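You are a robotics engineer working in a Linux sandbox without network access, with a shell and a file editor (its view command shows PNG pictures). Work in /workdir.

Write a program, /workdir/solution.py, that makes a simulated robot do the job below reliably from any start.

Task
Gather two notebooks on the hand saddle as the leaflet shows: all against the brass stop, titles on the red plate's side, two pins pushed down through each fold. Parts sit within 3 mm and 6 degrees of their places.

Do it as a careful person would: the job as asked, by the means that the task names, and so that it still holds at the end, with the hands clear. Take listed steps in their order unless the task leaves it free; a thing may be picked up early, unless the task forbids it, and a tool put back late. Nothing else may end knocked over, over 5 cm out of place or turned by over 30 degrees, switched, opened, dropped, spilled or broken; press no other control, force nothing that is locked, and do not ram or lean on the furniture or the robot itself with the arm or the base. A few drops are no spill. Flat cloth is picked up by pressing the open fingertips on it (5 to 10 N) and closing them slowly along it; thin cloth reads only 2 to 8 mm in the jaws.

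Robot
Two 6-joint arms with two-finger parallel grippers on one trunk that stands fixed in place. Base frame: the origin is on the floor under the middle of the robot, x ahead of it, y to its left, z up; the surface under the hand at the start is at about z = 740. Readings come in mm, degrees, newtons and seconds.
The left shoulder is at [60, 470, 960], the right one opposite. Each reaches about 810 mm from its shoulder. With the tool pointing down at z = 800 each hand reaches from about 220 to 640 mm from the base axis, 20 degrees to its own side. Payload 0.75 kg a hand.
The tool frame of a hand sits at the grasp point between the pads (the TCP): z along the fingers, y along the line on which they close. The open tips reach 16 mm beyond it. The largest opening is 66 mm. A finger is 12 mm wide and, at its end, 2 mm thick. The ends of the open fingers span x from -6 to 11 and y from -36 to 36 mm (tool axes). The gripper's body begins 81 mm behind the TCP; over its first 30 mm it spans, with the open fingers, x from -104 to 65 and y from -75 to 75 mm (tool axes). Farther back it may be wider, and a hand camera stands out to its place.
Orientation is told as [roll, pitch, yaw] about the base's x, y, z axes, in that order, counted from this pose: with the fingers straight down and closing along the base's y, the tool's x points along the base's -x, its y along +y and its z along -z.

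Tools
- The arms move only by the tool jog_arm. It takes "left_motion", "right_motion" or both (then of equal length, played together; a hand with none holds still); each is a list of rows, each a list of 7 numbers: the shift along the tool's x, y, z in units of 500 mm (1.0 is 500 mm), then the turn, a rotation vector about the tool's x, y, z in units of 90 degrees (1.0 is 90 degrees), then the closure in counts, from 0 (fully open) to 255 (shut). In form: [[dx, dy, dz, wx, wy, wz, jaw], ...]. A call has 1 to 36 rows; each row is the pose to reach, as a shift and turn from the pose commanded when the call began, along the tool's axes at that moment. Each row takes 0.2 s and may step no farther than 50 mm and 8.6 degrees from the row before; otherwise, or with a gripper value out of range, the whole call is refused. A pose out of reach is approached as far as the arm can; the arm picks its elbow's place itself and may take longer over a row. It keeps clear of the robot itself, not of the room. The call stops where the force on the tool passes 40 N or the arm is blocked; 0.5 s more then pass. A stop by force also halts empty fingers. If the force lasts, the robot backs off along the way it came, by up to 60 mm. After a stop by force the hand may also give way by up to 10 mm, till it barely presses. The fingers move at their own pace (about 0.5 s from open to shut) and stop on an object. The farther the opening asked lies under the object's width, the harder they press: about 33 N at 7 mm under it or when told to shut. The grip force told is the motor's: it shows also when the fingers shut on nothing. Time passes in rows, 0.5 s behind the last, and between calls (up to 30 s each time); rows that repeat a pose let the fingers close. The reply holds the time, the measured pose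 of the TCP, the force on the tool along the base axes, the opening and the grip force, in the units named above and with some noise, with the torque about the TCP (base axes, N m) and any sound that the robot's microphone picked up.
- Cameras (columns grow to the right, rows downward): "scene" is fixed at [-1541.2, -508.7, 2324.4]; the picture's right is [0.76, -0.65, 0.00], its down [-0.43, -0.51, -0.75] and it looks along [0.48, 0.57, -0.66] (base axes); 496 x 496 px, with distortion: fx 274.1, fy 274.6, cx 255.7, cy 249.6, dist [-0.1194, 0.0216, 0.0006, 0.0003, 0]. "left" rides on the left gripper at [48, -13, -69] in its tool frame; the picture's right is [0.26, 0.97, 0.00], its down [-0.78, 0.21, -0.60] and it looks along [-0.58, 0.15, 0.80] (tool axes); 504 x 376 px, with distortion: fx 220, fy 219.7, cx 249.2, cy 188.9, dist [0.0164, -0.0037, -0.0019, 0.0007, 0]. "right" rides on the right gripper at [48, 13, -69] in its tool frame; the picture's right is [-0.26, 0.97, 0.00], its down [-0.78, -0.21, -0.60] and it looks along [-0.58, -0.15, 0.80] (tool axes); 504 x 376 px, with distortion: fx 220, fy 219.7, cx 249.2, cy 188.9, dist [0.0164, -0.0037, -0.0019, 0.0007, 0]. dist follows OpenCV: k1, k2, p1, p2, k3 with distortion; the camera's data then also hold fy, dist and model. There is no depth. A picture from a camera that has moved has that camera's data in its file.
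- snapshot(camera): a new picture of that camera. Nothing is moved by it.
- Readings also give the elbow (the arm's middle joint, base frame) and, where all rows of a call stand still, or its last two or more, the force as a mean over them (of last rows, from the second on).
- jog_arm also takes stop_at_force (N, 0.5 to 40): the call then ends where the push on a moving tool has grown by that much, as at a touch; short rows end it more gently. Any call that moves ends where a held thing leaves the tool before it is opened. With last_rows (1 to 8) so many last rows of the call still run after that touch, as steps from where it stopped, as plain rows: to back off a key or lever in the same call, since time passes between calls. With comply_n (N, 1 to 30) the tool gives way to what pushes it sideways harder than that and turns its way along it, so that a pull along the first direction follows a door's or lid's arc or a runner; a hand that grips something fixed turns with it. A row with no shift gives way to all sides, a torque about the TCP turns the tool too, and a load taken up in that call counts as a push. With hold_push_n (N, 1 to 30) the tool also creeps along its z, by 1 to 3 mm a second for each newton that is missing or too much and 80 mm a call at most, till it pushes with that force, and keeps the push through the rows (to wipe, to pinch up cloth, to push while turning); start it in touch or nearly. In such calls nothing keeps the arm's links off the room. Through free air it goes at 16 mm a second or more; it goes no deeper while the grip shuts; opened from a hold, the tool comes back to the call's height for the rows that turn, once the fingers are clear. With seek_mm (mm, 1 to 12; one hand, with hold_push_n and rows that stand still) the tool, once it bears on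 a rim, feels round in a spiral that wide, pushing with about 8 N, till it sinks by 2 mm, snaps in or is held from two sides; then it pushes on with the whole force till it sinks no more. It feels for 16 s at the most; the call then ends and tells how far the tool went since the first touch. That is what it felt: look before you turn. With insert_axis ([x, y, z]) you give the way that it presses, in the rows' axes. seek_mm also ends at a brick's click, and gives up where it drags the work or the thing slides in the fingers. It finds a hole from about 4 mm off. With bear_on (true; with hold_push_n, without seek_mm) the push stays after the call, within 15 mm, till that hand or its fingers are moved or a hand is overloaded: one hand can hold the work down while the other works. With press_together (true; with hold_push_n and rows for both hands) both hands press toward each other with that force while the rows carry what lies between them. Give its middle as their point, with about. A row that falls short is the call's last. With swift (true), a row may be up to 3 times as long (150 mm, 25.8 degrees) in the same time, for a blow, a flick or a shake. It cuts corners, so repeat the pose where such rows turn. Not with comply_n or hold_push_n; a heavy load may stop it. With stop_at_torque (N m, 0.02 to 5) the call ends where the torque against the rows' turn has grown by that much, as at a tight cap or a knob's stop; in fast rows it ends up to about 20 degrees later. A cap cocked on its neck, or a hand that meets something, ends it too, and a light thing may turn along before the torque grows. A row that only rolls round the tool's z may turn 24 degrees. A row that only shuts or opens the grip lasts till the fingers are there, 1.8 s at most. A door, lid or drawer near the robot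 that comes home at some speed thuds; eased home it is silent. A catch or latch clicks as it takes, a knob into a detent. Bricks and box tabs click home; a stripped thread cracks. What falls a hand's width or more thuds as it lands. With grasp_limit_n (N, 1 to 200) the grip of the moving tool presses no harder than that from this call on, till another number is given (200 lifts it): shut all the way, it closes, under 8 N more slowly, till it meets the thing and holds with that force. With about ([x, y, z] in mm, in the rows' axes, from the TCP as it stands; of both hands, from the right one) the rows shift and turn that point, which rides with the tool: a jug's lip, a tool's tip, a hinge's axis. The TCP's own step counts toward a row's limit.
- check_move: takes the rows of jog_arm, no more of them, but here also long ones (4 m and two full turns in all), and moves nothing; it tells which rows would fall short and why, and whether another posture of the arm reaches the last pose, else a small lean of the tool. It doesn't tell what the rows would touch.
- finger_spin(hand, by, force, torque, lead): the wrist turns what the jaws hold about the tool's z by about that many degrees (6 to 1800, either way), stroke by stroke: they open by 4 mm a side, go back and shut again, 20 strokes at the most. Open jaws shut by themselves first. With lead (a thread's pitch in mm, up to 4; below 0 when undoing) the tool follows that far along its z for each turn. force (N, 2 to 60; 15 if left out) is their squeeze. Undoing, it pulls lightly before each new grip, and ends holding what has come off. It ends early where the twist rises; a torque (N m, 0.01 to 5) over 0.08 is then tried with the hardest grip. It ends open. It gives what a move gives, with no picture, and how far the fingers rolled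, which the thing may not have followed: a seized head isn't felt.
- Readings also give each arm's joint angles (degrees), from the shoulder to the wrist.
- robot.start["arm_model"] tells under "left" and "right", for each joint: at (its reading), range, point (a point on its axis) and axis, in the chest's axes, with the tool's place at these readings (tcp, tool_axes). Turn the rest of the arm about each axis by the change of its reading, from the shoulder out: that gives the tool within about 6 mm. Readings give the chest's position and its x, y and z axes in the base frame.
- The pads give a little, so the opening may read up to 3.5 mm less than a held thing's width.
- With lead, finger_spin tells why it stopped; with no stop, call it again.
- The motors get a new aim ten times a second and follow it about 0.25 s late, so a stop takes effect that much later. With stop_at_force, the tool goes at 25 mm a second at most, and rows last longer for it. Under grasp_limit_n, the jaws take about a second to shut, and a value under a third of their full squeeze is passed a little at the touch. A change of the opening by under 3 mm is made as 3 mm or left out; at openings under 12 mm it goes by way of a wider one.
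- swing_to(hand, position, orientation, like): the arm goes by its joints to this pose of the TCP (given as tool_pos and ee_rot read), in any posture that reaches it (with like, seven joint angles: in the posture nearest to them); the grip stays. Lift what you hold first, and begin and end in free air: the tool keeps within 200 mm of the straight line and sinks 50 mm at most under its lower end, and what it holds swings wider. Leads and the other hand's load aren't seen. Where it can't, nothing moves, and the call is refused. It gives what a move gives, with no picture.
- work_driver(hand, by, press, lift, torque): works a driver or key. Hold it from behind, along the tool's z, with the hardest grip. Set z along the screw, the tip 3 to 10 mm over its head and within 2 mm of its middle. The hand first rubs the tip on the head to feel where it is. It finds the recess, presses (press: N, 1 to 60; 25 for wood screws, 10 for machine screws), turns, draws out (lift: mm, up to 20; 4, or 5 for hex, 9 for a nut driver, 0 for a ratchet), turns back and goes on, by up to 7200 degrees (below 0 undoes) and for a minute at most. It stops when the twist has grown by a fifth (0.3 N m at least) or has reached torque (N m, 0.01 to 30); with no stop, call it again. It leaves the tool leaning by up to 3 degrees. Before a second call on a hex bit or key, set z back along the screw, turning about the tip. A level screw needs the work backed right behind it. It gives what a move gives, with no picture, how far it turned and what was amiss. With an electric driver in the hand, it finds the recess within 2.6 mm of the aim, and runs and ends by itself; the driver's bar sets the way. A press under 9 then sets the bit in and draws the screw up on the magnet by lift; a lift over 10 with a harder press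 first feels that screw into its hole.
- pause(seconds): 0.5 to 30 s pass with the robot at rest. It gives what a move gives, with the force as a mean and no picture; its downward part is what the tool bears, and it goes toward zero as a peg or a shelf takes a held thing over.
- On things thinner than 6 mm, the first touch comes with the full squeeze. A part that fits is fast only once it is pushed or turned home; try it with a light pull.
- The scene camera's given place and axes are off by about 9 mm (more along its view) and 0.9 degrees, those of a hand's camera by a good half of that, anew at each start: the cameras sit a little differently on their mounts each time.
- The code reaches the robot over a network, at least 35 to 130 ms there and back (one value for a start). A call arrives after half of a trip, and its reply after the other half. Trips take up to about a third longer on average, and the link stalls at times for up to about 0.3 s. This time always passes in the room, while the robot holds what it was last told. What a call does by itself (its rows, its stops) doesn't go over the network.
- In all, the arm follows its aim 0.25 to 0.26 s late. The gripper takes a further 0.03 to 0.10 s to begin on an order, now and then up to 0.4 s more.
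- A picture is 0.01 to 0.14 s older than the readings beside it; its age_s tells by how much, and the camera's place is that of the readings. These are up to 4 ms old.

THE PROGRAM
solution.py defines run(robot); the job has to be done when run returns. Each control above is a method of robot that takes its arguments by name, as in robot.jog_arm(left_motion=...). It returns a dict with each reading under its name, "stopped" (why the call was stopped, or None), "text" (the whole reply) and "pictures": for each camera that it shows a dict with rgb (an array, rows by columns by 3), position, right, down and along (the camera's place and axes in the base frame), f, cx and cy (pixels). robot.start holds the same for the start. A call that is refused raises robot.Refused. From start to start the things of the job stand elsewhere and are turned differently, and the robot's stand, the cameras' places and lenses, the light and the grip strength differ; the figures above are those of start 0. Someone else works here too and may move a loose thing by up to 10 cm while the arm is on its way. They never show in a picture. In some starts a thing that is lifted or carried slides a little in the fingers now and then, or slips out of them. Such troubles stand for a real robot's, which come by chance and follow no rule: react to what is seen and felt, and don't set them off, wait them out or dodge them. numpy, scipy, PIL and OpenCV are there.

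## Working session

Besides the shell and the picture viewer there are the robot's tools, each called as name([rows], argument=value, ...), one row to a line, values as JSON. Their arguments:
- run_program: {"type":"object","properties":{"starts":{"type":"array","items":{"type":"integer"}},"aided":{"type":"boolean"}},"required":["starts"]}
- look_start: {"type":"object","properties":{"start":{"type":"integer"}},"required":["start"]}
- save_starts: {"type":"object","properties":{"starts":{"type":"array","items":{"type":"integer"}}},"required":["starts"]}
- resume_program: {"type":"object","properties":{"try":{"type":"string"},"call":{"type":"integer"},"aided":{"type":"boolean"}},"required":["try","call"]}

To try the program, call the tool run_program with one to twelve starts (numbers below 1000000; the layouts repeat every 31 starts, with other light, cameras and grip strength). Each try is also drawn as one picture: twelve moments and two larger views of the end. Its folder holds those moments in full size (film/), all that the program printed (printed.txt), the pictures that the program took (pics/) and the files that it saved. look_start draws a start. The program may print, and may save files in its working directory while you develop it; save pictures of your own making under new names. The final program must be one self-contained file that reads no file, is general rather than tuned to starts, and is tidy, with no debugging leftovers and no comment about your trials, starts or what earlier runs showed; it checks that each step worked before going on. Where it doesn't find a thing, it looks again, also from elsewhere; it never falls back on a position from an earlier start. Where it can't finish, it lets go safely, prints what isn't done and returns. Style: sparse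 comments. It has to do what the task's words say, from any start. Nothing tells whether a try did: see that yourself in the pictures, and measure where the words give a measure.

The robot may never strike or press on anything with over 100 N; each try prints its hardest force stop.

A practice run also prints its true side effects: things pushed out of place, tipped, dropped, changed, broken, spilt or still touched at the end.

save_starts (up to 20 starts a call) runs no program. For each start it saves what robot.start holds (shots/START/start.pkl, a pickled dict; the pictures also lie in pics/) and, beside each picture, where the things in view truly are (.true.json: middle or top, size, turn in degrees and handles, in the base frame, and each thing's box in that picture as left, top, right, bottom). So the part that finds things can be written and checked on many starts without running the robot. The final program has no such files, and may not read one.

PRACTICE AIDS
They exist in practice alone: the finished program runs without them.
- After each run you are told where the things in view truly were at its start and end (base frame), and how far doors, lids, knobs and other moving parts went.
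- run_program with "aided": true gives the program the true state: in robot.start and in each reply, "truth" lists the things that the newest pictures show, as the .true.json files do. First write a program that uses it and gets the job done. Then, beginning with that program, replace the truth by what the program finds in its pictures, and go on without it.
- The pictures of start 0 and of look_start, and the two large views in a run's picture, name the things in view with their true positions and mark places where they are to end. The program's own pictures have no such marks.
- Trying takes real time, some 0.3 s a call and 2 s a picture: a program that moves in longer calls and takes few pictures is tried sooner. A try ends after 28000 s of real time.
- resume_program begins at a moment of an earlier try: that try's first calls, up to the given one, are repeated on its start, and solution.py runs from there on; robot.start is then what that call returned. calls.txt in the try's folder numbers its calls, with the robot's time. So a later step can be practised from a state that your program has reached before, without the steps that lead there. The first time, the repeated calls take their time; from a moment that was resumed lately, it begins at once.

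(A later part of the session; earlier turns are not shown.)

```bash
cd /workdir && sed -n 1,420p src/b_vision.py
```

```text
# ---------------------------------------------------------------- pictures

GATED = {"red": 0.1, "white": 0.45, "yellow": 0.45, "blue": 0.45, "teal": 0.55, "purple": 0.45}
Marks = namedtuple("Marks", "owner points tangents share shaft colour")


def ramp(value, low, high):
    return np.clip((value - low) / (high - low), 0, 1)


class View:
    """An undistorted picture of a hand camera with the readings that belong to it."""

    def __init__(self, hand, picture, readings, openings):
        self.hand, self.readings, self.openings = hand, readings, openings
        self.f, self.centre = picture["f"], np.array([picture["cx"], picture["cy"]])
        rgb = np.asarray(picture["rgb"], np.float32)
        self.size = np.array(rgb.shape[1::-1])
        lens = np.array([[self.f, 0, picture["cx"]], [0, picture.get("fy", self.f), picture["cy"]], [0, 0, 1]])
        ideal = lens.copy()
        ideal[1, 1] = self.f
        maps = cv2.initUndistortRectifyMap(lens, np.array(picture.get("dist", np.zeros(5)), float), None, ideal,
                                           rgb.shape[1::-1], cv2.CV_32FC1)
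        self.image = np.clip(cv2.remap(rgb, *maps, cv2.INTER_CUBIC, borderMode=cv2.BORDER_REPLICATE), 0, 255)
        self.clear = np.zeros(rgb.shape[:2], np.uint8)
        self.clear[(maps[0] > 3) & (maps[0] < self.size[0] - 4) & (maps[1] > 3) & (maps[1] < self.size[1] - 4)] = 1
        self.clear[[0, -1]] = self.clear[:, [0, -1]] = 0
        soft = cv2.GaussianBlur(self.image, (0, 0), 1.0) + 8
        self.tone = 100 * np.log(np.dstack([soft[..., 0] / soft[..., 1], soft[..., 2] / soft[..., 1], soft.max(2)]))
        self.camera, self.wood, self.maps = None, None, {}

    def project(self, points, camera=None):
        camera = self.camera if camera is None else camera
        p = (points - camera[:3, 3]) @ camera[:3, :3]
        depth = p[..., 2:]
        return np.where(depth > 5, self.f * p[..., :2] / np.maximum(depth, 5) + self.centre, -1e4)

    def at(self, image, pixels):
        p = np.clip(pixels + 0.5, 0, self.size - 1).astype(int)
        return image[p[..., 1], p[..., 0]]

    def blank(self, pieces, margin):
        """Marks as hidden what convex pieces, given in the camera's frame, cover."""
        mask = np.zeros_like(self.clear)
        for p in (piece for piece in pieces if piece[:, 2].max() > 20):
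            pixels = self.f * p[:, :2] / np.maximum(p[:, 2:], 4) + self.centre
            cv2.fillConvexPoly(mask, cv2.convexHull(np.round(pixels).astype(np.int32)), 1)
        self.clear[cv2.dilate(mask, cv2.getStructuringElement(cv2.MORPH_ELLIPSE, (margin, margin))) > 0] = 0

    def mask_fingers(self, mount):
        self.blank([apply(inv(mount), piece) for piece in finger_hulls(self.openings[self.hand])], 9)

    def colour(self, name):
        """How well each pixel suits a colour (0 to 1), judged against the board's wood."""
        if name not in self.maps:
            self.maps[name] = self.rate(name).astype(np.float32)
        return self.maps[name]

    def rate(self, name):
        if isinstance(name, tuple):
            return np.max([self.colour(one) for one in name], 0)
        if name == "edge":
            soft = cv2.GaussianBlur(self.image, (0, 0), 1.0)
            slope = np.sqrt(sum(cv2.Sobel(soft, cv2.CV_32F, *d) ** 2 for d in ((1, 0), (0, 1))).sum(2)) / 8
            return cv2.GaussianBlur(ramp(slope, 3, 14), (0, 0), 1.0)
        if name == "line":
            soft = cv2.GaussianBlur(self.image, (0, 0), 0.8)
            return ramp(np.linalg.norm(soft - cv2.medianBlur(self.image.astype(np.uint8), 13), axis=2), 6, 36)
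        red, blue, light = np.moveaxis(self.tone - self.wood, -1, 0)
        return {
            "white": lambda: ramp(blue, 7, 13) * ramp(-blue, -33, -27) * ramp(red, -22, -16) * ramp(-red, -4, 0)
            * ramp(light, -55, -35),
            "yellow": lambda: ramp(-blue, 12, 22) * ramp(red, -16, -9) * ramp(light, -70, -45),
            "blue": lambda: ramp(blue, 21, 29) * ramp(-red, 14, 21) * ramp(red, -55, -43) * ramp(light, -70, -45),
            "teal": lambda: ramp(blue, 6, 13) * ramp(-red, 8, 26) * (1 - self.colour("blue") * ramp(light, -35, -20)),
            "purple": lambda: ramp(red, 3, 16) * ramp(blue, 2, 12) * (1 - self.colour("red")),
            "red": lambda: ramp(red, 30, 55) * ramp(red - blue, 25, 45),
            "label": lambda: ramp(blue, 5, 11) * ramp(red, -24, -17) * ramp(-red, -7, -1),
            "plate": lambda: ramp(red, 6, 14) * ramp(blue, -2, 5),
            "brass": lambda: ramp(-blue, 8, 22) * ramp(red, -2, 5),
            "steel": lambda: ramp(-light, 8, 20) * ramp(light, -85, -65) * ramp(red, -22, -15) * ramp(-red, -14, -7)
            * ramp(blue, -16, -8) * ramp(-blue, -28, -20),
        }[name]()

    def profile(self, image, pixels, normals, offsets, width=3.0):
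        along = np.c_[normals[:, 1], -normals[:, 0]]
        rows = pixels[:, None] + offsets[None, :, None] * normals[:, None]
        strips = [(rows + k * along[:, None]).astype(np.float32) for k in np.linspace(-width, width, 5)]
        return np.mean([cv2.remap(image, s[..., 0], s[..., 1], cv2.INTER_CUBIC, borderMode=cv2.BORDER_REPLICATE)
                        for s in strips], 0)

    def contrast(self, pixels, normals, reach, marks=None):
        """Edge strength along each normal, and how well the colours on both sides suit the mark."""
        offsets = np.arange(-np.ceil(reach) - 6, np.ceil(reach) + 6.1, 0.5)
        slope = 2 * gaussian_filter1d(self.profile(self.image, pixels, normals, offsets), 1.2, 1, 1, mode="nearest")
        g = np.linalg.norm(slope, axis=2)
        gate = np.ones_like(g)
        if marks is None:
            return offsets, g, gate
        for k in np.flatnonzero(marks.shaft):
            half = int(np.clip(round(2 * SHAFT_RADIUS * self.f / np.linalg.norm(marks.points[k] - self.camera[:3, 3])), 3, 8))
            g[k] = 1.5 * np.sqrt(np.maximum(-(np.roll(slope[k], half, 0) * np.roll(slope[k], -half, 0)).sum(1), 0))
        for colour, floor in GATED.items():
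            rows = (marks.colour == colour) & ~marks.shaft
            if rows.any():
                shown = self.profile(self.colour(colour), pixels[rows], normals[rows], offsets)
                gate[rows] = floor + (1 - floor) * ramp(np.abs(np.roll(shown, 5, 1) - np.roll(shown, -5, 1)), 0.1, 0.6)
        return offsets, g, gate

    def find_edges(self, pixels, normals, reach, marks=None):
        """Offset (px) along each normal to the likeliest edge, and a weight for it."""
        reach = np.broadcast_to(reach, len(pixels))[:, None]
        offsets, g, gate = self.contrast(pixels, normals, reach.max(), marks)
        mid, near = g[:, 1:-1], offsets[1:-1]
        peaks = (mid > g[:, :-2]) & (mid >= g[:, 2:]) & (mid > 3) & (np.abs(near) <= reach + 0.5)
        merit = peaks * np.minimum(mid, 25) * gate[:, 1:-1] * np.exp(-0.5 * (near / (0.6 * reach)) ** 2)
        i, k = merit.argmax(1) + 1, np.arange(len(pixels))
        a, b, c = g[k, i - 1], g[k, i], g[k, i + 1]
        found = merit.max(1) > 0
        offset = offsets[i] + 0.25 * (a - c) / np.minimum(a - 2 * b + c, -1e-6)
        return np.where(found, offset, 0), found * np.minimum(b / 12, 1) * gate[k, i]

    def normals(self, points, tangents, camera=None):
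        step = unit(self.project(points + 0.3 * tangents, camera) - self.project(points, camera))
        return np.c_[-step[:, 1], step[:, 0]]


def fit_mount(views, given):
    """The camera's pose in the tool's frame, from the outline of the open fingers."""
    view = View.__new__(View)
    view.__dict__.update(views[0].__dict__, image=np.max([v.image for v in views], 0))
    points, tangents, inner = finger_outline(OPEN)
    normals = view.normals(points, tangents, given)
    normals *= np.sign(((view.project(points, given) - view.project(inner, given)) * normals).sum(1))[:, None]
    light = cv2.GaussianBlur(np.clip(view.image.max(2), 50, 110), (0, 0), 1.5)

    def score(tries):
        pixels = view.project(points - tries[:, None], given)
        return (view.at(light, pixels + 3 * normals) - view.at(light, pixels - 3 * normals)).mean(1)

    def mount(x):
        return pose(twist(x)[:3, :3] @ given[:3, :3], given[:3, 3] + x[3:])

    x = np.r_[0, 0, 0, climb(score, np.zeros(3), np.full(3, 9.0), 8, 3000)[0]]
    prior = np.array([6, 6, 6, 1e-3, 1e-3, 1e-3])
    for reach in (5, 3, 2, 2):
        pixels = view.project(points, mount(x))
        offset, weight = view.find_edges(pixels, normals, reach)
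        jac = np.array([((view.project(points, mount(x + d * 0.01)) - pixels) * normals).sum(1) * 100
                        for d in np.eye(6)]).T
        step = np.zeros(6)
        for _ in range(5):
            w = 4 * weight / (1 + ((offset - jac @ step) / (0.2 * reach)) ** 2)
            step = np.linalg.solve(jac.T @ (jac * w[:, None]) + np.diag(prior), jac.T @ (w * offset) - prior * x)
        x += step
    return mount(x)


# ---------------------------------------------------------------- the scene

class Thing:
    def __init__(self, kind, colour, local, parent, index):
        self.kind, self.colour, self.local, self.parent, self.index = kind, colour, local, parent, index
        self.shape = SHAPES[kind]
        self.tracked, self.facing, self.score, self.origin = kind != "pin", 0.0, 0.0, local
        self.support, self.samples, self.shaft_seen = 0.0, 0, 0
        self.block, self.stray = None, False

    def __repr__(self):
        return f"{self.colour} {self.kind}"


class Scene:
    """Kalman filter over the errors of both arms and the poses of all things."""

    # joint zeros, sag under load, the shoulder's place, the tool's place, and a rest that changes with the posture
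    ARM_SPREAD = np.r_[1.5, 1, 1, 2.5, 1.5, 2.5, 0.15, 0.3, 0.4, 0.3, 0.3, 0.3, 3, 3, 3, 0.3, 0.3, 0.3, 0.8, 0.8, 0.8,
                       0.15, 0.15, 0.15, 0.7, 0.7, 0.7]

    def __init__(self, stock):
        n = len(self.ARM_SPREAD)
        self.index = {hand: np.arange(n) + k * n for k, hand in enumerate(HANDS)}
        self.things = [Thing(kind, colour, shift(x=-3000), None, 2 * n + 6 * k + np.arange(6))
                       for k, (kind, colour) in enumerate(stock)]
        self.readings, self.openings, self.seen_at, self.mounts, self.wood = {}, {}, {}, {}, {}
        self.reset()

    def reset(self):
        self.errors = {hand: np.zeros(len(self.ARM_SPREAD)) for hand in HANDS}
        self.cov = np.diag(np.r_[self.ARM_SPREAD, self.ARM_SPREAD, np.zeros(6 * len(self.things))] ** 2)

    def put(self, thing, local, spread, parent=None):
        thing.local, thing.parent = local, parent
        self.cov[thing.index] = self.cov[:, thing.index] = 0
        self.loosen(thing, spread)

    def turn_round(self, thing):
        flip = np.array([-1, -1, 1, -1, -1, 1])
        thing.local, thing.facing = thing.local @ turn(2, 180), -thing.facing
        self.cov[thing.index] *= flip[:, None]
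        self.cov[:, thing.index] *= flip

    def loosen(self, thing, spread):
        """Adds doubt about a thing's turn and shift; a held thing turns about the fingertips."""
        lever = np.eye(6)
        if thing.parent in HANDS:
            lever[3:, :3] = np.radians(np.cross(apply(inv(thing.local), TIP), np.eye(3))).T
        self.cov[np.ix_(thing.index, thing.index)] += (lever * np.square(spread)) @ lever.T

    def tool(self, hand, q=None, errors=None):
        q = self.readings[hand] if q is None else q
        e = self.errors[hand] if errors is None else errors
        true = q + e[:6]
        true[[1, 2, 4]] += e[6:9] * gravity_load(hand, q)[[1, 2, 4]]
        base = shift(*shoulder(hand))
        return base @ twist(e[9:15]) @ inv(base) @ forward(hand, true) @ twist(e[15:21] + e[21:27])

    def tool_jacobian(self, hand):
        back, e = inv(self.tool(hand)), self.errors[hand]
        return np.array([untwist(back @ self.tool(hand, errors=e + d * 0.01)) * 100 for d in np.eye(len(e))]).T

    def joints_for(self, hand, goal):
        """The readings at which the tool truly has this pose."""
        aim = goal
        for _ in range(4):
            aim = aim @ inv(self.tool(hand, joints(hand, aim))) @ goal
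        return joints(hand, aim)

    def frame(self, of):
        if of is None:
            return np.eye(4)
        return self.tool(of) if of in HANDS else self.frame(of.parent) @ of.local

    def aim(self, view):
        self.readings.update(view.readings)
        view.camera = self.tool(view.hand) @ self.mounts[view.hand]

    def nudge(self, x):
        for hand in HANDS:
            self.errors[hand] = self.errors[hand] + x[self.index[hand]]
        for thing in self.things:
            thing.local = thing.local @ twist(x[thing.index])

    def triangles(self, without=()):
        return np.concatenate([apply(self.frame(t), t.shape.triangles) for t in self.things if t not in without])

    def mask_hand(self, view, hand):
        """Blanks what the other hand covers in a view."""
        self.aim(view)
        tool = self.tool(hand)
        view.blank([apply(inv(view.camera) @ tool, piece) for piece in finger_hulls(self.openings[hand]) + BODY_BOXES], 5)

    def masked(self, view, things):
        """A copy of a view in which these things are blanked."""
        view = copy.copy(view)
        view.clear = view.clear.copy()
        view.blank([apply(inv(view.camera) @ self.frame(t), t.shape.edges.reshape(-1, 3)) for t in things], 5)
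        return view

    def solids(self, without=()):
        """Poses and convex hulls of all that the hands must keep clear of."""
        things = [t for t in self.things if t not in without]
        return ([(self.frame(t), h) for t in things for h in t.shape.hulls]
                + [(t.block, PIN_BLOCK) for t in self.things if t.block is not None]
                + [(self.frame(self.things[0]), h) for h in AROUND_BOARD] + [(np.eye(4), h) for h in ROBOT + [TABLE]])

    def visible(self, view, points, without=()):
        ok = view.at(view.clear, view.project(points)) > 0
        ok[ok] = ~hidden(view.camera[:3, 3], points[ok], self.triangles(without))
        return ok

    def outline(self, view, things):
        """Evenly spaced visible marks on the things' edges and along the pins' shafts."""
        parts = [np.zeros((0, 9))]
        for number, thing in enumerate(things):
            shape, frame, pin = thing.shape, self.frame(thing), thing.kind == "pin"
            sight = apply(inv(frame), view.camera[:3, 3]) - shape.edges.mean(1)
            a, b = (sight * shape.face_a).sum(1) > 0, (sight * shape.face_b).sum(1) > 0
            edges = [(edge, False) for edge in shape.edges[(a != b) | (a & b & shape.crease)]]
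            if pin:
                standing_in_block = thing.parent is None and frame[2, 2] > 0.9
                edges.append(([(0, 0, -PIN_HEAD - 1), (0, 0, -34 if standing_in_block else 3 - PIN_LENGTH)], True))
            for edge, shaft in edges:
                start, end = apply(frame, edge)
                length = np.linalg.norm(end - start)
                if length < (1 if pin else 5):
                    continue
                line = np.linspace(start, end, int(length / 4) + 3)
                pixels = view.project(line)
                inside = ((pixels > -20) & (pixels < view.size + 20)).all(1)
                if inside.sum() < 2:
                    continue
                run = np.r_[0, np.cumsum(np.linalg.norm(np.diff(pixels[inside], axis=0), axis=1))]
                count = max(int((run[-1] - 4) / (4 if pin else 7)), int(pin))
                if count < 1:
                    continue
                spots = 2 + (np.arange(count) + 0.5) * (run[-1] - 4) / count
                points = np.array([np.interp(spots, run, c) for c in line[inside].T]).T
                parts.append(np.c_[points, np.tile(np.r_[(end - start) / length, number, 1 / (1 + count / 12), shaft], (count, 1))])
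        rows = np.concatenate(parts)
        rows = rows[self.visible(view, rows[:, :3])]
        owner = rows[:, 6].astype(int)
        return Marks(owner, rows[:, :3], rows[:, 3:6], rows[:, 7], rows[:, 8] > 0, np.array([t.colour for t in things])[owner])

    def jacobian(self, view, things, owner, points, normals, arms):
        """Change of each point's picture along its normal with every unknown."""
        p = apply(inv(view.camera), points)
        slope = np.c_[normals, -(normals * p[:, :2]).sum(1) / p[:, 2]] * view.f / p[:, 2:] @ view.camera[:3, :3].T
        jac = np.zeros((len(points), len(self.cov)))

        def add(of, rows, sign):
            m = self.frame(of)
            block = sign * np.c_[np.radians(np.cross(points[rows] - m[:3, 3], slope[rows])) @ m[:3, :3],
                                 slope[rows] @ m[:3, :3]]
            if of in HANDS:
                jac[np.ix_(rows, self.index[of])] += block @ arms[of]
            else:
                jac[np.ix_(rows, of.index)] += block

        add(view.hand, np.arange(len(points)), -1)
        for number, of in enumerate(things):
            while of is not None:
                add(of, np.flatnonzero(owner == number), 1)
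                of = None if of in HANDS else of.parent
        return jac, p[:, 2]

    def coarse_step(self, view, pixels, normals, jac, marks):
        """Draws from the present uncertainty till the model lies on strong edges."""
        values, vectors = np.linalg.eigh(self.cov)
        root = vectors * np.sqrt(np.maximum(values, 0))
        u, s, vt = np.linalg.svd(jac @ root, full_matrices=False)
        k = int(np.clip((s > 0.4 * np.sqrt(len(pixels))).sum(), 1, 14))
        offsets, g, gate = view.contrast(pixels, normals, 30, marks)
        g = gaussian_filter1d(np.minimum(g, 12) * gate, 2.2, 1) * marks.share[:, None]
        rows = np.arange(len(pixels))

        def score(tries):
            columns = np.round(2 * (tries @ (u[:, :k] * s[:k]).T - offsets[0])).astype(int)
            return g[rows, np.clip(columns, 0, len(offsets) - 1)].sum(1) - 4 * (tries ** 2).sum(1)

        return root @ vt[:k].T @ climb(score, np.zeros(k), np.ones(k), 10, 1500)[0]

    def observe(self, view, without=()):
        """Corrects the unknowns by the things at rest in a picture."""
        self.mask_hand(view, HANDS[view.hand == "left"])
        self.judge_light(view)
        for hand in HANDS:
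            self.forget_posture(hand)
        self.fit(view, [t for t in self.things if t.tracked and t.parent not in HANDS and t not in without])

    def track(self, view, thing, spread, others=()):
        """Fits one thing that may have shifted by spread or more; a fold also at other offsets along its ridge."""
        before, start, results = self.state(), thing.local, []

        def attempt(scale, along=0.0):
            self.restore(before)
            thing.local = thing.local @ shift(along)
            self.loosen(thing, scale * np.array(spread) + (0, 0, 0, 3 * bool(along), 0, 0))
            self.fit(view, [thing])
            ends = self.end_contrast(view, thing) if thing.kind in FOLDS else 1
            merit = thing.support + 0.8 * ends - 0.04 * scale - 0.08 * bool(along)
            thing.support = min(thing.support, ends + 0.2)
            results.append((merit, self.state()))
            return thing.support > 0.85 and ends > 0.9

        if not attempt(1) and not attempt(3) and thing.kind in FOLDS:
            self.restore(results[0][1])
            fitted = (inv(start) @ thing.local)[0, 3]
            self.aim(view)
            others = [fitted + self.overshoot(view, thing), *others]
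        for along in others:
            if abs(along) > 3:
                attempt(1, along)
        self.restore(max(results, key=lambda result: result[0])[1])
        self.aim(view)
        note("OVERSHOOT", (inv(start) @ thing.local)[0, 3]) if np.argmax([r[0] for r in results]) > 1 else 0

    def end_contrast(self, view, fold):
        """How far the two sides of a fold's fitted ends differ; those of a printed line do not."""
        marks = self.outline(view, [fold])
        ends = np.abs(marks.tangents @ self.frame(fold)[:3, 0]) < 0.5
        if not ends.any():
            return 0.85
        points = marks.points[ends]
        sides = view.profile(view.image, view.project(points), view.normals(points, marks.tangents[ends]), np.array([-4.5, 4.5]))
        return (ramp(np.linalg.norm(sides[:, 0] - sides[:, 1], axis=1), 8, 30).sum() + 3.4) / (ends.sum() + 4)

    def overshoot(self, view, fold):
        """How far along the ridge a fold's colour ends from its fitted ends."""
        frame, offsets, merit = self.frame(fold), np.arange(-66, 67, 2.0), 0
        eye = apply(inv(frame), view.camera[:3, 3])
        for end in (-1, 1):
            rim = leaf_points([end * FOLD_LENGTH / 2], np.arange(4, 84, 6))
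            rim = rim[np.sign(rim[:, 1]) * eye[1] + (eye[2] - FOLD_HEIGHT) * SLOPE > 8]
            points = apply(frame, rim + offsets[:, None, None] * (1, 0, 0))
            seen = self.visible(view, points.reshape(-1, 3), [fold]).reshape(points.shape[:2])
            shown = np.where(seen, view.at(view.colour(fold.colour), view.project(points)), np.nan)
            merit += end * np.nansum([np.roll(shown, k, 0) - np.roll(shown, -k, 0) for k in (1, 2, 3)], (0, 2))[3:-3]
        return offsets[3 + merit.argmax()] * (merit.max() > 3)

    def state(self):
        return dict(self.errors), self.cov.copy(), [dict(vars(thing)) for thing in self.things]

    def restore(self, state):
        self.errors, self.cov = dict(state[0]), state[1].copy()
        for thing, values in zip(self.things, state[2]):
            vars(thing).update(values)

    def fit(self, view, things):
        arms = {hand: self.tool_jacobian(hand) for hand in HANDS}
        x, cov = np.zeros(len(self.cov)), self.cov
        for thing in things:
            thing.support, thing.samples = 0.0, 0
        for limit in (None, 7, 4, 2.5, 2):
            self.aim(view)
            marks = self.outline(view, things)
            if len(marks.points) < 6:
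                break
            pixels, normals = view.project(marks.points), view.normals(marks.points, marks.tangents)
```

```bash
cd /workdir && sed -n 420,661p src/b_vision.py
```

```text
            pixels, normals = view.project(marks.points), view.normals(marks.points, marks.tangents)
            jac, depth = self.jacobian(view, things, marks.owner, marks.points, normals, arms)
            doubt = np.sqrt(((jac @ self.cov) * jac).sum(1))
            if limit is None:
                if np.percentile(doubt, 90) > 1.8:
                    x = self.coarse_step(view, pixels, normals, jac, marks)
                    self.nudge(x)
                continue
            reach = np.clip(3 * doubt, 2, limit)
            offset, weight = view.find_edges(pixels, normals, reach, marks)
            noise = 0.3 ** 2 + (0.2 * view.f / depth) ** 2
            wanted, new = offset + jac @ x, x
            for k in range(6):
                miss = wanted - jac @ new
                w = weight * marks.share / noise / (1 + miss ** 2 / np.maximum(noise * 1.5, (reach / (2 + k)) ** 2)) ** 2
                gain = np.eye(len(x)) + self.cov @ (jac.T @ (jac * w[:, None]))
                new = np.linalg.solve(gain, self.cov @ (jac.T @ (w * wanted)))
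            cov = np.linalg.solve(gain, self.cov)
            self.nudge(new - x)
            x = new
            good = (weight > 0.2) & (np.abs(wanted - jac @ x) < 0.4 + 1.2 * np.sqrt(noise))
            for number, thing in enumerate(things):
                own = marks.owner == number
                thing.samples, thing.support = own.sum(), good[own].sum() / max(own.sum(), 1)
                thing.shaft_seen = good[own & marks.shaft].sum()
        self.cov = (cov + cov.T) / 2
        self.aim(view)

    def forget_posture(self, hand):
        q, rest = self.readings[hand], self.index[hand][21:]
        keep = 0.97 * np.exp(-np.abs(q - self.seen_at.get(hand, q)).max() / 25)
        self.seen_at[hand] = q
        self.errors[hand] = self.errors[hand] * np.r_[np.ones(21), np.full(6, keep)]
        self.cov[rest] *= keep
        self.cov[:, rest] *= keep
        self.cov[rest, rest] += (1 - keep ** 2) * self.ARM_SPREAD[21:] ** 2

    def judge_light(self, view):
        points = apply(self.frame(self.things[0]), grid(np.arange(-405, 406, 15), np.arange(-145, 146, 15), [0]))
        tones = view.at(view.tone, view.project(points[self.visible(view, points)]))
        tones = tones[wooden(tones)]
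        if len(tones) > 40:
            self.wood[view.hand] = np.r_[np.median(tones[:, :2], 0), np.percentile(tones[:, 2], 60)]
        view.wood, view.maps = self.wood.get(view.hand, np.array([10.0, -21, 528])), {}

    def colour_share(self, view, thing, points, colour):
        """Mean suitability of the visible ones among a thing's points, and their share."""
        points = apply(self.frame(thing), points)
        seen = points[self.visible(view, points)]
        return (view.at(view.colour(colour), view.project(seen)).mean() if len(seen) else 0.0), len(seen) / len(points)

    def judge_facing(self, view, thing):
        """Adds to the evidence that the title or the red plate lies on the thing's -y side."""
        if thing.kind == "saddle":
            points, normal, colour = grid(np.arange(-138, -55, 4), (-44, -48, -52), [12.7]), (0, 0, 1), "plate"
        else:
            points, normal, colour = leaf_points(np.arange(35, 57, 3), np.arange(18, 54, 5)), (0, -0.94, 0.34), "label"
            points = points[points[:, 1] < 0] - (0, 0.5, 0)
        for sign, side in ((1, np.eye(4)), (-1, turn(2, 180))):
            sight = apply(inv(self.frame(thing) @ side), view.camera[:3, 3]) - points.mean(0)
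            clarity = min(max(unit(sight) @ normal - 0.15, 0) * 600 / np.linalg.norm(sight), 1)
            shown, share = self.colour_share(view, thing, apply(side, points), colour)
            thing.facing += sign * clarity * share * np.clip((shown - 0.3) / 0.3, -0.7, 1)


# ---------------------------------------------------------------- finding things

def leaf_points(xs, depths):
    """Points on both outer faces of a fold, by their depth under the ridge."""
    g = grid(xs, (-1, 1), depths)
    return np.c_[g[:, 0], g[:, 1] * (1.1 + g[:, 2] * SLOPE), FOLD_HEIGHT - g[:, 2]]


def template(kind, colour):
    """Groups of points with the colour that they should show and their weight."""
    if kind == "saddle":
        g = grid((-145, -100, -55, 55, 100, 145), (-1, 1), (15, 60, 100))
        stop = grid([0], (-1, 1), (8, 35, 60, 85, 110))
        rim = np.r_[grid(np.linspace(-150, 150, 9), [0], [RIDGE_Z]), grid(np.linspace(-150, 150, 7), (-55, 55), [5]),
                    grid((-165, 165), (-35, 0, 35), [5])]
        return [(np.c_[g[:, 0], g[:, 1] * g[:, 2] * SLOPE, RIDGE_Z - g[:, 2]], "steel", 0.6),
                (np.c_[stop[:, 0], stop[:, 1] * (2 + stop[:, 2] * SLOPE), 144 - stop[:, 2]], "brass", 0.8),
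                (rim, "edge", 0.6)]
    if kind == "pin":
        head = np.array([(0, 0, -2), (0, 0, -8), (0, 0, -14), (4, 0, -8), (-4, 0, -8), (0, 4, -8), (0, -4, -8)], float)
        return [(head, "red", 1.6), (np.c_[ring(24, 6), np.full(6, -8)], "red", -0.6)]
    rim = np.r_[leaf_points((-70, 70), (15, 43, 70)), leaf_points((-50, -17, 17, 50), [FOLD_HEIGHT]),
                grid((-50, -17, 17, 50), [0], [FOLD_HEIGHT])]
    beyond = np.r_[leaf_points((-84, 84), (10, 45, 80)), grid((-50, 0, 50), [0], [FOLD_HEIGHT + 22])]
    return [(leaf_points((-64, -32, 0, 32, 64), (7, 43, 79)), colour, 1.3), (rim, "edge", 0.7), (beyond, colour, -0.5)]


def rests(tries, z):
    """Rotations and positions for rows of x, y, yaw and, if given, roll, pitch and rise."""
    full = np.pad(tries, ((0, 0), (0, 6 - tries.shape[1])))
    return Rotation.from_euler("ZYX", full[:, [2, 4, 3]], degrees=True).as_matrix(), np.c_[full[:, :2], z + full[:, 5]]


def match(views, groups, rots, places):
    total = 0
    for points, colour, weight in groups:
        world = (points @ rots.transpose(0, 2, 1) + places[:, None]).astype(np.float32)
        seen, shown = 0, 0
        for view in views:
            pixels = view.project(world, view.camera.astype(np.float32))
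            clear = view.at(view.clear, pixels)
            seen, shown = seen + clear.sum(1), shown + (clear * view.at(view.colour(colour), pixels)).sum(1)
        total = total + weight * shown / (seen + 0.25 * len(points))
    return total


def refine(views, groups, first, z, spread, tilts):
    """Score and pose of the best match near a first guess of x, y and yaw."""
    def score(tries):
        return match(views, groups, *rests(tries, z))

    best, top = climb(score, first, (spread, spread, 6), 5, 200)
    if tilts:
        tilted, higher = climb(score, np.r_[best, 0, 0, -2], (5, 5, 3, 7, 4, 3), 9, 300)
        best, top = (tilted, higher) if higher > top + 0.06 else (best, top)
    rots, places = rests(best[None], z)
    return top, pose(rots[0], places[0])


def search(views, kind, colour, centre, count, z=BOARD_Z):
    """Likely poses of a thing round the board's centre, each with its score (about 1.5 when right)."""
    groups = template(kind, colour)
    step, apart = (5, 25) if kind == "pin" else (12, 55)
    spots = grid(*[np.arange(c - e, c + e + 1, step) for c, e in zip(centre, (290, 560))])
    probe = {"pin": groups[:1], "saddle": groups[1:2]}.get(kind, [(grid([0], [0], (25, 50, 75)), colour, 1)])
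    merit = match(views, probe, *rests(np.c_[spots, np.zeros(len(spots))], z))
    spots = spots[np.argsort(-merit)[:220 * count]]
    yaws = [0] if kind == "pin" else np.arange(0, 180, 12)
    tries = np.c_[np.repeat(spots, len(yaws), 0), np.tile(yaws, len(spots))]
    merit, found = match(views, groups, *rests(tries, z)), []
    for _ in range(count + 2):
        first = tries[merit.argmax()]
        merit[np.linalg.norm(tries[:, :2] - first[:2], axis=1) < apart] = -9
        found.append(refine(views, groups, first, z, 0.6 * step, kind in FOLDS))
    return found


def stray_heads(views, centre, count):
    """Scores and poses of pin heads at any height."""
    groups, found = template("pin", "red"), []
    for z in np.arange(TABLE_Z + 14, BOARD_Z + 215, 14):
        for top, m in distinct(search(views, "pin", "red", centre, count, z), 18):
            if top > 0.5:
                place, top = climb(lambda tries: match(views, groups, np.eye(3)[None], tries), m[:3, 3], np.full(3, 5.0), 5, 150)
                found.append((top, shift(*place)))
    return found


def pin_poses(views, head):
    """The likeliest poses of a pin whose head is at about this place."""
    shaft = grid([0], [0], np.linspace(3 - PIN_LENGTH, -PIN_HEAD - 4, 10))
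    groups = [(points + (0, 0, PIN_HEAD / 2), colour, weight) for points, colour, weight in (
        (np.concatenate([np.c_[ring(5, 6), np.full(6, z)] for z in (-1.5, 1.5 - PIN_HEAD)]), "red", 1.5),
        (np.concatenate([np.c_[ring(11, 6), np.full(6, z)] for z in (3, -3 - PIN_HEAD)]), "red", -1),
        (shaft, "line", 1.5))]

    def frames(tries):
        return Rotation.from_euler("ZY", tries[:, 3:], degrees=True).as_matrix(), tries[:, :3]

    def score(tries):
        return match(views, groups, *frames(tries))

    ways = grid(np.arange(0, 360, 4), np.arange(3, 92, 4))
    head = climb(lambda tries: score(np.c_[tries, np.zeros((len(tries), 2))]), head, np.full(3, 4.0), 6, 300)[0]
    tries = np.c_[np.tile(head, (len(ways), 1)), ways]
    merit, axes, poses = score(tries), frames(tries)[0][:, :, 2], []
    for _ in range(4):
        first = merit.argmax()
        merit[axes @ axes[first] > 0.9] = -9
        best, top = climb(score, tries[first], (1.5, 1.5, 1.5, 3, 3), 7, 300)
        poses.append((top, pose(frames(best[None])[0][0], best[:3]) @ shift(z=PIN_HEAD / 2)))
    return sorted(poses, key=lambda item: -item[0])


def distinct(found, apart):
    kept = []
    for top, m in sorted(found, key=lambda item: -item[0]):
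        if all(np.linalg.norm(m[:2, 3] - other[:2, 3]) > apart for _, other in kept):
            kept.append((top, m))
    return kept


def wooden(tones):
    return (tones[..., 0] > -4) & (tones[..., 0] < 26) & (tones[..., 1] > -40) & (tones[..., 1] < -6) & (tones[..., 2] > 450)


def board_border(view, hue):
    """Rays through the pixels where bright wood of this hue meets the green table."""
    red, blue, light = np.moveaxis(view.tone, -1, 0)
    wood = wooden(view.tone) & (np.abs(red - hue[0]) < 7) & (blue - hue[1] < 6.5) & (blue - hue[1] > -12)
    table = (red < -9) & (red > -36) & (blue > -32) & (blue < -4) & (light > 370)
    wood, table = (cv2.dilate(light * cv2.erode((m & (view.clear > 0)).astype(np.uint8), np.ones((5, 5))), np.ones((9, 9)))
                   for m in (wood, table))
    pixels = np.argwhere((table > 0) & (wood > table + 15) & (view.clear > 0))[::12, ::-1]
    return unit(np.c_[pixels - view.centre, np.full(len(pixels), view.f)])


def find_board(scene, views):
    """The board's pose; also sets a first guess of the joint zeros."""
    hues = {}
    for hand in HANDS:
        tones = np.concatenate([view.tone[wooden(view.tone) & (view.clear > 0)] for view in views if view.hand == hand])
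        expect(len(tones) > 1000, "the board is not in sight")
        hues[hand] = np.median(tones[tones[:, 2] > np.median(tones[:, 2])], 0)
    borders = [board_border(view, hues[view.hand]) for view in views]
    outward = np.array([(1, 0, 0), (0, 1, 0), (-1, 0, 0), (0, -1, 0)], float)
    half = np.array([420.0, 160, 420, 160])

    def misses(x):
        for k, hand in enumerate(HANDS):
            scene.errors[hand][:6] = x[3 + 6 * k:9 + 6 * k]
        back, parts = inv(standing(*x[:3])), []
        for view, rays in zip(views, borders):
            scene.aim(view)
            camera = back @ view.camera
            eye, rays = camera[:3, 3], rays @ camera[:3, :3].T
            ground = eye + rays * (eye[2] / np.maximum(-rays[:, 2:], 0.1))
            side = (ground @ outward.T - half).argmax(1)
            edge = outward * half[:, None] - np.outer(outward @ eye > half, (0, 0, BOARD_Z - TABLE_Z))
            planes = unit(np.cross(edge - eye, np.cross(outward, (0, 0, 1))))
            parts.append(view.f * (rays * planes[side]).sum(1))
        return np.concatenate(parts)

    def cost(x, scale):
        m = misses(x) / scale
        return np.r_[m / np.sqrt(1 + m ** 2), 1.5 * x[3:] / np.tile(scene.ARM_SPREAD[:6], 2)]

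    best = None
    for place in ((470, 20), (540, 90), (430, -50)):
        x = np.r_[place, -90, np.zeros(12)]
        for scale in (40, 15, 6, 3):
            fit = least_squares(cost, x, args=(scale,), x_scale=np.r_[8, 8, np.ones(13)], max_nfev=12)
            x = fit.x
        best = fit if best is None or fit.cost < best.cost else best
        if np.mean(np.abs(misses(best.x)) < 4) > 0.8:
            break
    return standing(*best.x[:3])
```

```bash
cd /workdir && cat src/c_motion.py
```

```text
# ---------------------------------------------------------------- moving

def box_points(corners):
    low, high = corners.min(0), corners.max(0)
    points = grid(*[np.linspace(a, b, int(np.ceil((b - a) / 24)) + 1) for a, b in zip(low, high)])
    return points[((points == low) | (points == high)).any(1)]


BODY = np.concatenate([box_points(box) for box in BODY_BOXES])
HAND_HULLS = [hull(box) for box in BODY_BOXES] + [hull(np.concatenate(finger_hulls(36)))]
FOREARM_HULL = hull(grid((-45, 45), (-45, 45), (-40, FOREARM)))
ASTRAY = np.array([9, 9, 9, 35, 35, 35])
PIN_AXIS = grid([0], [0], np.linspace(-PIN_LENGTH, 0, 5))
FOLD_RIM = np.concatenate([leaf_points(np.linspace(-70, 70, 8), (0, 43, 86)), leaf_points((-70, 70), (21, 65))])


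def finger_points(opening, count=9):
    pieces = finger_hulls(opening)
    blades = [piece[:4] + t * (piece[4:] - piece[:4]) for piece in pieces[::2] for t in np.linspace(0, 1, count)]
    return np.concatenate(blades + pieces[1::2])


def arm_points(hand, tool):
    """Points along the forearm's underside."""
    _, elbow, wrist, _ = links(hand, joints(hand, tool))
    return np.linspace(elbow[:3, 3], wrist[:3, 3], 8) - (0, 0, 40)


def arm_solids(hand, tool):
    return [(tool, h) for h in HAND_HULLS] + [(links(hand, joints(hand, tool))[1], FOREARM_HULL)]


class Obstacles:
    def __init__(self, solids):
        planes = [np.c_[h[:, :3] @ m[:3, :3].T, h[:, 3] - h[:, :3] @ m[:3, :3].T @ m[:3, 3]] for m, h in solids]
        self.starts = np.cumsum([0] + [len(p) for p in planes[:-1]])
        self.planes = np.concatenate(planes)

    def each(self, points):
        return np.maximum.reduceat(points @ self.planes[:, :3].T + self.planes[:, 3], self.starts, 1)

    def distance(self, points):
        """Least distance to any of the solids; those far from the points' middle are passed over."""
        middle = points.mean(0)
        rough = self.each(middle[None])[0]
        near = np.flatnonzero(rough < rough.min() + np.linalg.norm(points - middle, axis=1).max())
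        ends = np.r_[self.starts[1:], len(self.planes)]
        return min((self.planes[a:b, :3] @ points.T + self.planes[a:b, 3:]).max(0).min()
                   for a, b in zip(self.starts[near], ends[near]))


def drawn_in(hand, path):
    """The poses, shifted toward the shoulder as far as the arm's reach and its wrist demand."""
    path = np.array(path)
    for _ in range(60):
        far = (stretch(hand, path) > REACH + 2.5) | (joints(hand, path)[:, 4] > JOINT_HIGH[4] - 3)
        far[[0, -1]] = False
        if not far.any():
            break
        path[far, :3, 3] -= 3 * unit(wrist_offset(hand, path[far]) * (1, 1, 0))
    return path


def arc(hand, start, goal, bulge, long_way):
    """Poses on a bowed arc about the shoulder, with the tool turning about the vertical."""
    centre = shoulder(hand) * (1, 1, 0)
    a, b = (np.array([np.hypot(*p[:2]), np.arctan2(p[1], p[0]), p[2]]) for p in (start[:3, 3] - centre, goal[:3, 3] - centre))
    change = goal[:3, :3] @ start[:3, :3].T
    yaw = np.degrees(np.arctan2(change[1, 0] - change[0, 1], change[0, 0] + change[1, 1]))
    yaw -= np.copysign(360, yaw) * long_way
    rest = Rotation.from_matrix(turn(2, -yaw)[:3, :3] @ change).as_rotvec()
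    length = np.linalg.norm(goal[:3, 3] - start[:3, 3]) + 2 * abs(bulge)
    t = np.linspace(0, 1, int(max(length / 15, abs(yaw) / 5, np.linalg.norm(rest) * 15)) + 2)[:, None]
    radius, angle, z = (a + t * (b - a) + np.sin(np.pi * t) * (bulge, 0, 0)).T
    path = np.tile(np.eye(4), (len(t), 1, 1))
    path[:, :3, :3] = (Rotation.from_euler("z", t * yaw, degrees=True) * Rotation.from_rotvec(t * rest)).as_matrix() @ start[:3, :3]
    path[:, :3, 3] = centre + np.c_[radius * np.cos(angle), radius * np.sin(angle), z]
    return list(path)


def by_joints(hand, start, goal):
    ends = joints(hand, drawn_in(hand, [start, start, goal, goal])[1:3])
    return [forward(hand, q) for q in np.linspace(*ends, int(np.abs(ends[1] - ends[0]).max() / 3) + 2)]


def passage(hand, start, goal, points, obstacles):
    """Poses that lead up, over and down to the goal, as low and as straight as is safe."""
    def room(m):
        return obstacles.distance(np.r_[apply(m, points), arm_points(hand, m)])

    goal = within_reach(hand, goal)
    least, lowest = np.minimum([room(start) - 2, room(goal) - 2], 8), max(min(start[2, 3], goal[2, 3]), 820)
    ways = [(rise / 40 + extra, lowest + rise, shape) for rise in np.arange(0, max(1101 - lowest, 1), 20)
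            for extra, shape in ((0, (0, 0)), (1, (-50, 0)), (1.5, (45, 0)), (2, (-110, 0)), (3, (0, 1)), (4, (-70, 1)), (12, None))]
    best = (np.inf, None)
    for cost, height, shape in sorted(ways, key=lambda way: way[0]):
        if cost >= best[0]:
            break
        ends = [raised(m, max(height - m[2, 3], 0)) for m in (start, goal)]
        over = arc(hand, *ends, *shape) if shape else by_joints(hand, *ends)
        legs = line(start, ends[0])[:-1], over, line(ends[1], goal)[1:]
        path = drawn_in(hand, sum(legs, []))
        q = joints(hand, path)
        cost += 40 * (np.abs(np.diff(q, axis=0)).max() > 25 or ((q < JOINT_LOW) | (q > JOINT_HIGH))[1:-1].any())
        wanted = np.repeat((least[0], 22, least[1]), [len(leg) for leg in legs])
        for k in np.argsort(np.arange(len(path)) % 5, kind="stable"):
            if cost < best[0]:
                cost += (max(wanted[k] - room(path[k]), 0) / 9) ** 2
        best = min(best, (cost, path), key=lambda way: way[0])
    note("passage", round(best[0], 1), best[1][:, 2, 3].max().round(), len(best[1])) if best[0] > 6 else 0
    return list(best[1])


def line(start, goal):
    step = untwist(inv(start) @ goal)
    count = int(max(np.linalg.norm(step[3:]) / 8, np.linalg.norm(step[:3]) / 3)) + 2
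    return [blend(start, goal, t) for t in np.linspace(0, 1, count)]


def raised(m, height):
    return shift(z=height) @ m


class Arm:
    """One arm. Its joints rest within a band of friction round their command, so commands lead by that much."""

    SAG = np.array([0, 0.16, 0.14, 0, 0.3, 0])
    BAND, BAND_LOAD = np.array([0.19, 0.1, 0.18, 0.18, 0.3, 0.18]), np.array([0, 0.11, 0.035, 0, 0, 0])

    def __init__(self, robot, scene, hand):
        self.robot, self.scene, self.hand = robot, scene, hand
        self.nominal_mount = inv(read_pose(robot.start, hand)) @ camera_pose(robot.start["pictures"][hand])
        self.command, self.bias, self.jaw, self.held, self.width = None, np.zeros(6), 0, None, 0.0
        self.read(robot.start)

    def read(self, reply):
        self.reply = reply
        for hand in HANDS:
            self.scene.readings[hand] = joints(hand, read_pose(reply, hand))
            self.scene.openings[hand] = reply[hand + "_opening"]
        return reply

    @property
    def q(self):
        return self.scene.readings[self.hand]

    @property
    def tool(self):
        return self.scene.tool(self.hand)

    @property
    def opening(self):
        return self.scene.openings[self.hand]

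    @property
    def holds(self):
        return self.jaw == 255 and self.opening >= self.width / 2 - 0.3

    @property
    def force(self):
        return np.array(self.reply[self.hand + "_wrist_force"])

    def friction(self, q):
        """Middle and half width of the band in which reading minus command lies."""
        load = gravity_load(self.hand, q)
        return self.SAG * load + self.bias, self.BAND + self.BAND_LOAD * np.abs(load)

    def snap(self):
        picture = self.robot.snapshot(camera=self.hand)["pictures"][self.hand]
        self.scene.readings[self.hand] = joints(self.hand, camera_pose(picture) @ inv(self.nominal_mount))
        view = View(self.hand, picture, dict(self.scene.readings), dict(self.scene.openings))
        if self.hand in self.scene.mounts:
            view.mask_fingers(self.scene.mounts[self.hand])
        return view

    def swing(self, m):
        angles = Rotation.from_matrix((m @ inv(DOWN))[:3, :3]).as_euler("xyz", degrees=True)
        q = joints(self.hand, m)
        self.read(self.robot.swing_to(hand=self.hand, position=m[:3, 3].tolist(), orientation=angles.tolist(),
                                      like=np.insert(q, 2, 0).tolist()))
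        self.command = q

    def settle(self):
        """Puts the command to where the arm is, so that it is known again and presses on nothing."""
        self.command = self.q - self.friction(self.q)[0]
        with suppress(self.robot.Refused):
            self.swing(forward(self.hand, self.command))

    def play(self, commands, **options):
        """Sends joint commands as rows; tells whether they all ran."""
        poses = [forward(self.hand, self.command)]
        for m in (forward(self.hand, q) for q in commands):
            last, step = poses[-1], untwist(inv(poses[-1]) @ m)
            count = int(max(np.linalg.norm(step[:3]) / 8, np.linalg.norm(step[3:]) / 46)) + 1
            poses += [blend(last, m, (k + 1) / count) for k in range(count)]
        for first in range(0, len(poses) - 1, 36):
            part = poses[first:first + 37]
            steps = [untwist(inv(part[0]) @ m) for m in part[1:]]
            rows = [(s[3:] / 500).tolist() + (s[:3] / 90).tolist() + [self.jaw] for s in steps]
            self.read(self.robot.jog_arm(**{self.hand + "_motion": rows}, **options))
            stopped = self.reply["stopped"] or ""
            astray = np.abs(untwist(inv(forward(self.hand, self.q)) @ part[-1]) / ASTRAY).max() > 1
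            if stopped or astray:
                note("ASTRAY", self.q, commands[-1]) if not stopped else 0
                self.width = np.inf if "left the tool" in stopped else self.width
                for thing in self.scene.things[:2] if "force" in stopped else ():
                    self.scene.loosen(thing, (0, 0, 0.7, 3, 3, 0))
                self.settle()
                return False
        self.command = commands[-1]
        return True

    def follow(self, path, speed=1.0, free=True, **options):
        """Moves through true tool poses; speed 1 is about 130 mm or 33 degrees a second."""
        track = np.array([self.q] + [self.scene.joints_for(self.hand, within_reach(self.hand, m)) for m in path[1:]])
        steps = [untwist(inv(a) @ b) for a, b in zip(path, path[1:])]
        run = np.r_[0, np.cumsum([max(np.linalg.norm(s[3:]) / 26, np.linalg.norm(s[:3]) / 6.5) + 1e-6 for s in steps])]
        count = int(run[-1] / speed) + 2
        ease = np.linspace(0, 1, count + 1)
        ease -= np.sin(2 * np.pi * ease) / (2 * np.pi) * min(0.6, 3 / count)
        track = np.array([np.interp(ease * run[-1], run, column) for column in track.T]).T
        way, mark, commands = np.zeros(6), self.q.copy(), []
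        middle, band = self.friction(self.q)
        lead = np.clip((self.command - self.q + middle) / band, -1, 1)
        for q in track[1:]:
            moved = np.abs(q - mark) > 0.06
            way[moved] = lead[moved] = np.sign(q - mark)[moved]
            mark[moved] = q[moved]
            middle, band = self.friction(q)
            commands.append(q - middle + band * lead)
        before = self.q
        if not self.play(commands + commands[-1:], **options):
            return False
        if free and stretch(self.hand, path[-1]) < 590:
            self.bias += np.where((np.abs(self.q - before) > 1) & (way != 0), 0.25 * (self.q - track[-1]), 0)
        return True

    def go(self, goal, speed=1.0, **options):
        return self.follow(line(self.tool, goal), speed, **options)

    def step(self, change, urge):
        """Turns the joints by small angles and leaves the command in the middle of their friction."""
        target = self.q + change
        middle, band = self.friction(target)
        done = self.play([target - middle + (band + urge) * np.sign(change)] * 3 + [target - middle])
        self.bias += done * ((np.arange(6) != 1) | (change != 0)) * 0.2 * np.clip(self.q - target, -0.4, 0.4)
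        return done

    def trim(self, goal, point=TIP, tolerance=(1.0, 1.0, 2.5), tries=4, axes=np.eye(3)):
        """Small joint steps that bring a point of the tool to its goal, within a tolerance along each of the axes."""
        scale = np.r_[1.6 / np.array(tolerance), np.full(3, 0.6)]

        def error(m):
            return scale * np.r_[axes @ apply(m, point),
                                 Rotation.from_matrix(m[:3, :3] @ goal[:3, :3].T).as_rotvec(degrees=True)]

        urge = np.zeros(6)
        for _ in range(tries):
            tool, before = self.tool, self.q
            miss = axes @ (apply(goal, point) - apply(tool, point))
            if np.linalg.norm(miss[:2] / tolerance[:2]) < 1 and abs(miss[2]) < tolerance[2]:
                break
            jac = np.array([error(self.scene.tool(self.hand, self.q + d * 0.01)) - error(tool) for d in np.eye(6)]).T * 100
            wanted, used = error(goal) - error(tool), np.array([1, abs(miss[2]) > max(3.3, tolerance[2]), 1, 1, 1, 1], float)
            for _ in range(2):
                change = used * np.linalg.solve((jac * used).T @ (jac * used) + np.eye(6), (jac * used).T @ wanted)
                used *= np.abs(change) > 0.04
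            if not self.step(change * used, urge):
                break
            stuck = (self.q - before)[1] * np.sign(change[1]) < 0.4 * abs(change[1])
            urge[1] = (urge[1] + 0.15) * (stuck and used[1])

    def sink_axes(self, place):
        """Rows of axes at a place; turning the shoulder alone moves a point there along the third."""
        out = unit(place - shoulder(self.hand))
        across = unit(np.cross((0, 0, 1), out))
        return np.array([out, across, np.cross(out, across)])

    def sink(self, depth):
        """Lowers the tool by the shoulder alone, the steadiest way to go straight down at the shoulder's height."""
        lever = np.linalg.norm((self.tool[:3, 3] - shoulder(self.hand))[:2])
        middle, band = self.friction(self.q)
        command = self.q - middle
        command[1] += band[1] + np.degrees(depth / lever)
        return self.play([command] * 2)

    def open_to(self, opening):
        """Sets the opening for the next move."""
        self.jaw = int(round(255 * (1 - opening / OPEN)))

    def grip(self, opening, force=None):
        self.open_to(opening)
        self.play([self.command] * (7 if force else 3), **({"grasp_limit_n": force} if force else {}))

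    def points(self):
        """The hand and what it holds, in the tool's frame."""
        parts = [BODY, finger_points(self.opening)]
        if self.held:
            parts.append(apply(self.held.local, PIN_AXIS if self.held.kind == "pin" else FOLD_RIM))
        return np.concatenate(parts)

    def travel(self, goal, speed=1.0):
        other = HANDS[self.hand == "left"]
        obstacles = Obstacles(self.scene.solids([self.held]) + arm_solids(other, self.scene.tool(other)))
        expect(self.follow(passage(self.hand, self.tool, goal, self.points(), obstacles), speed),
               f"the {self.hand} arm was stopped on its way")
```

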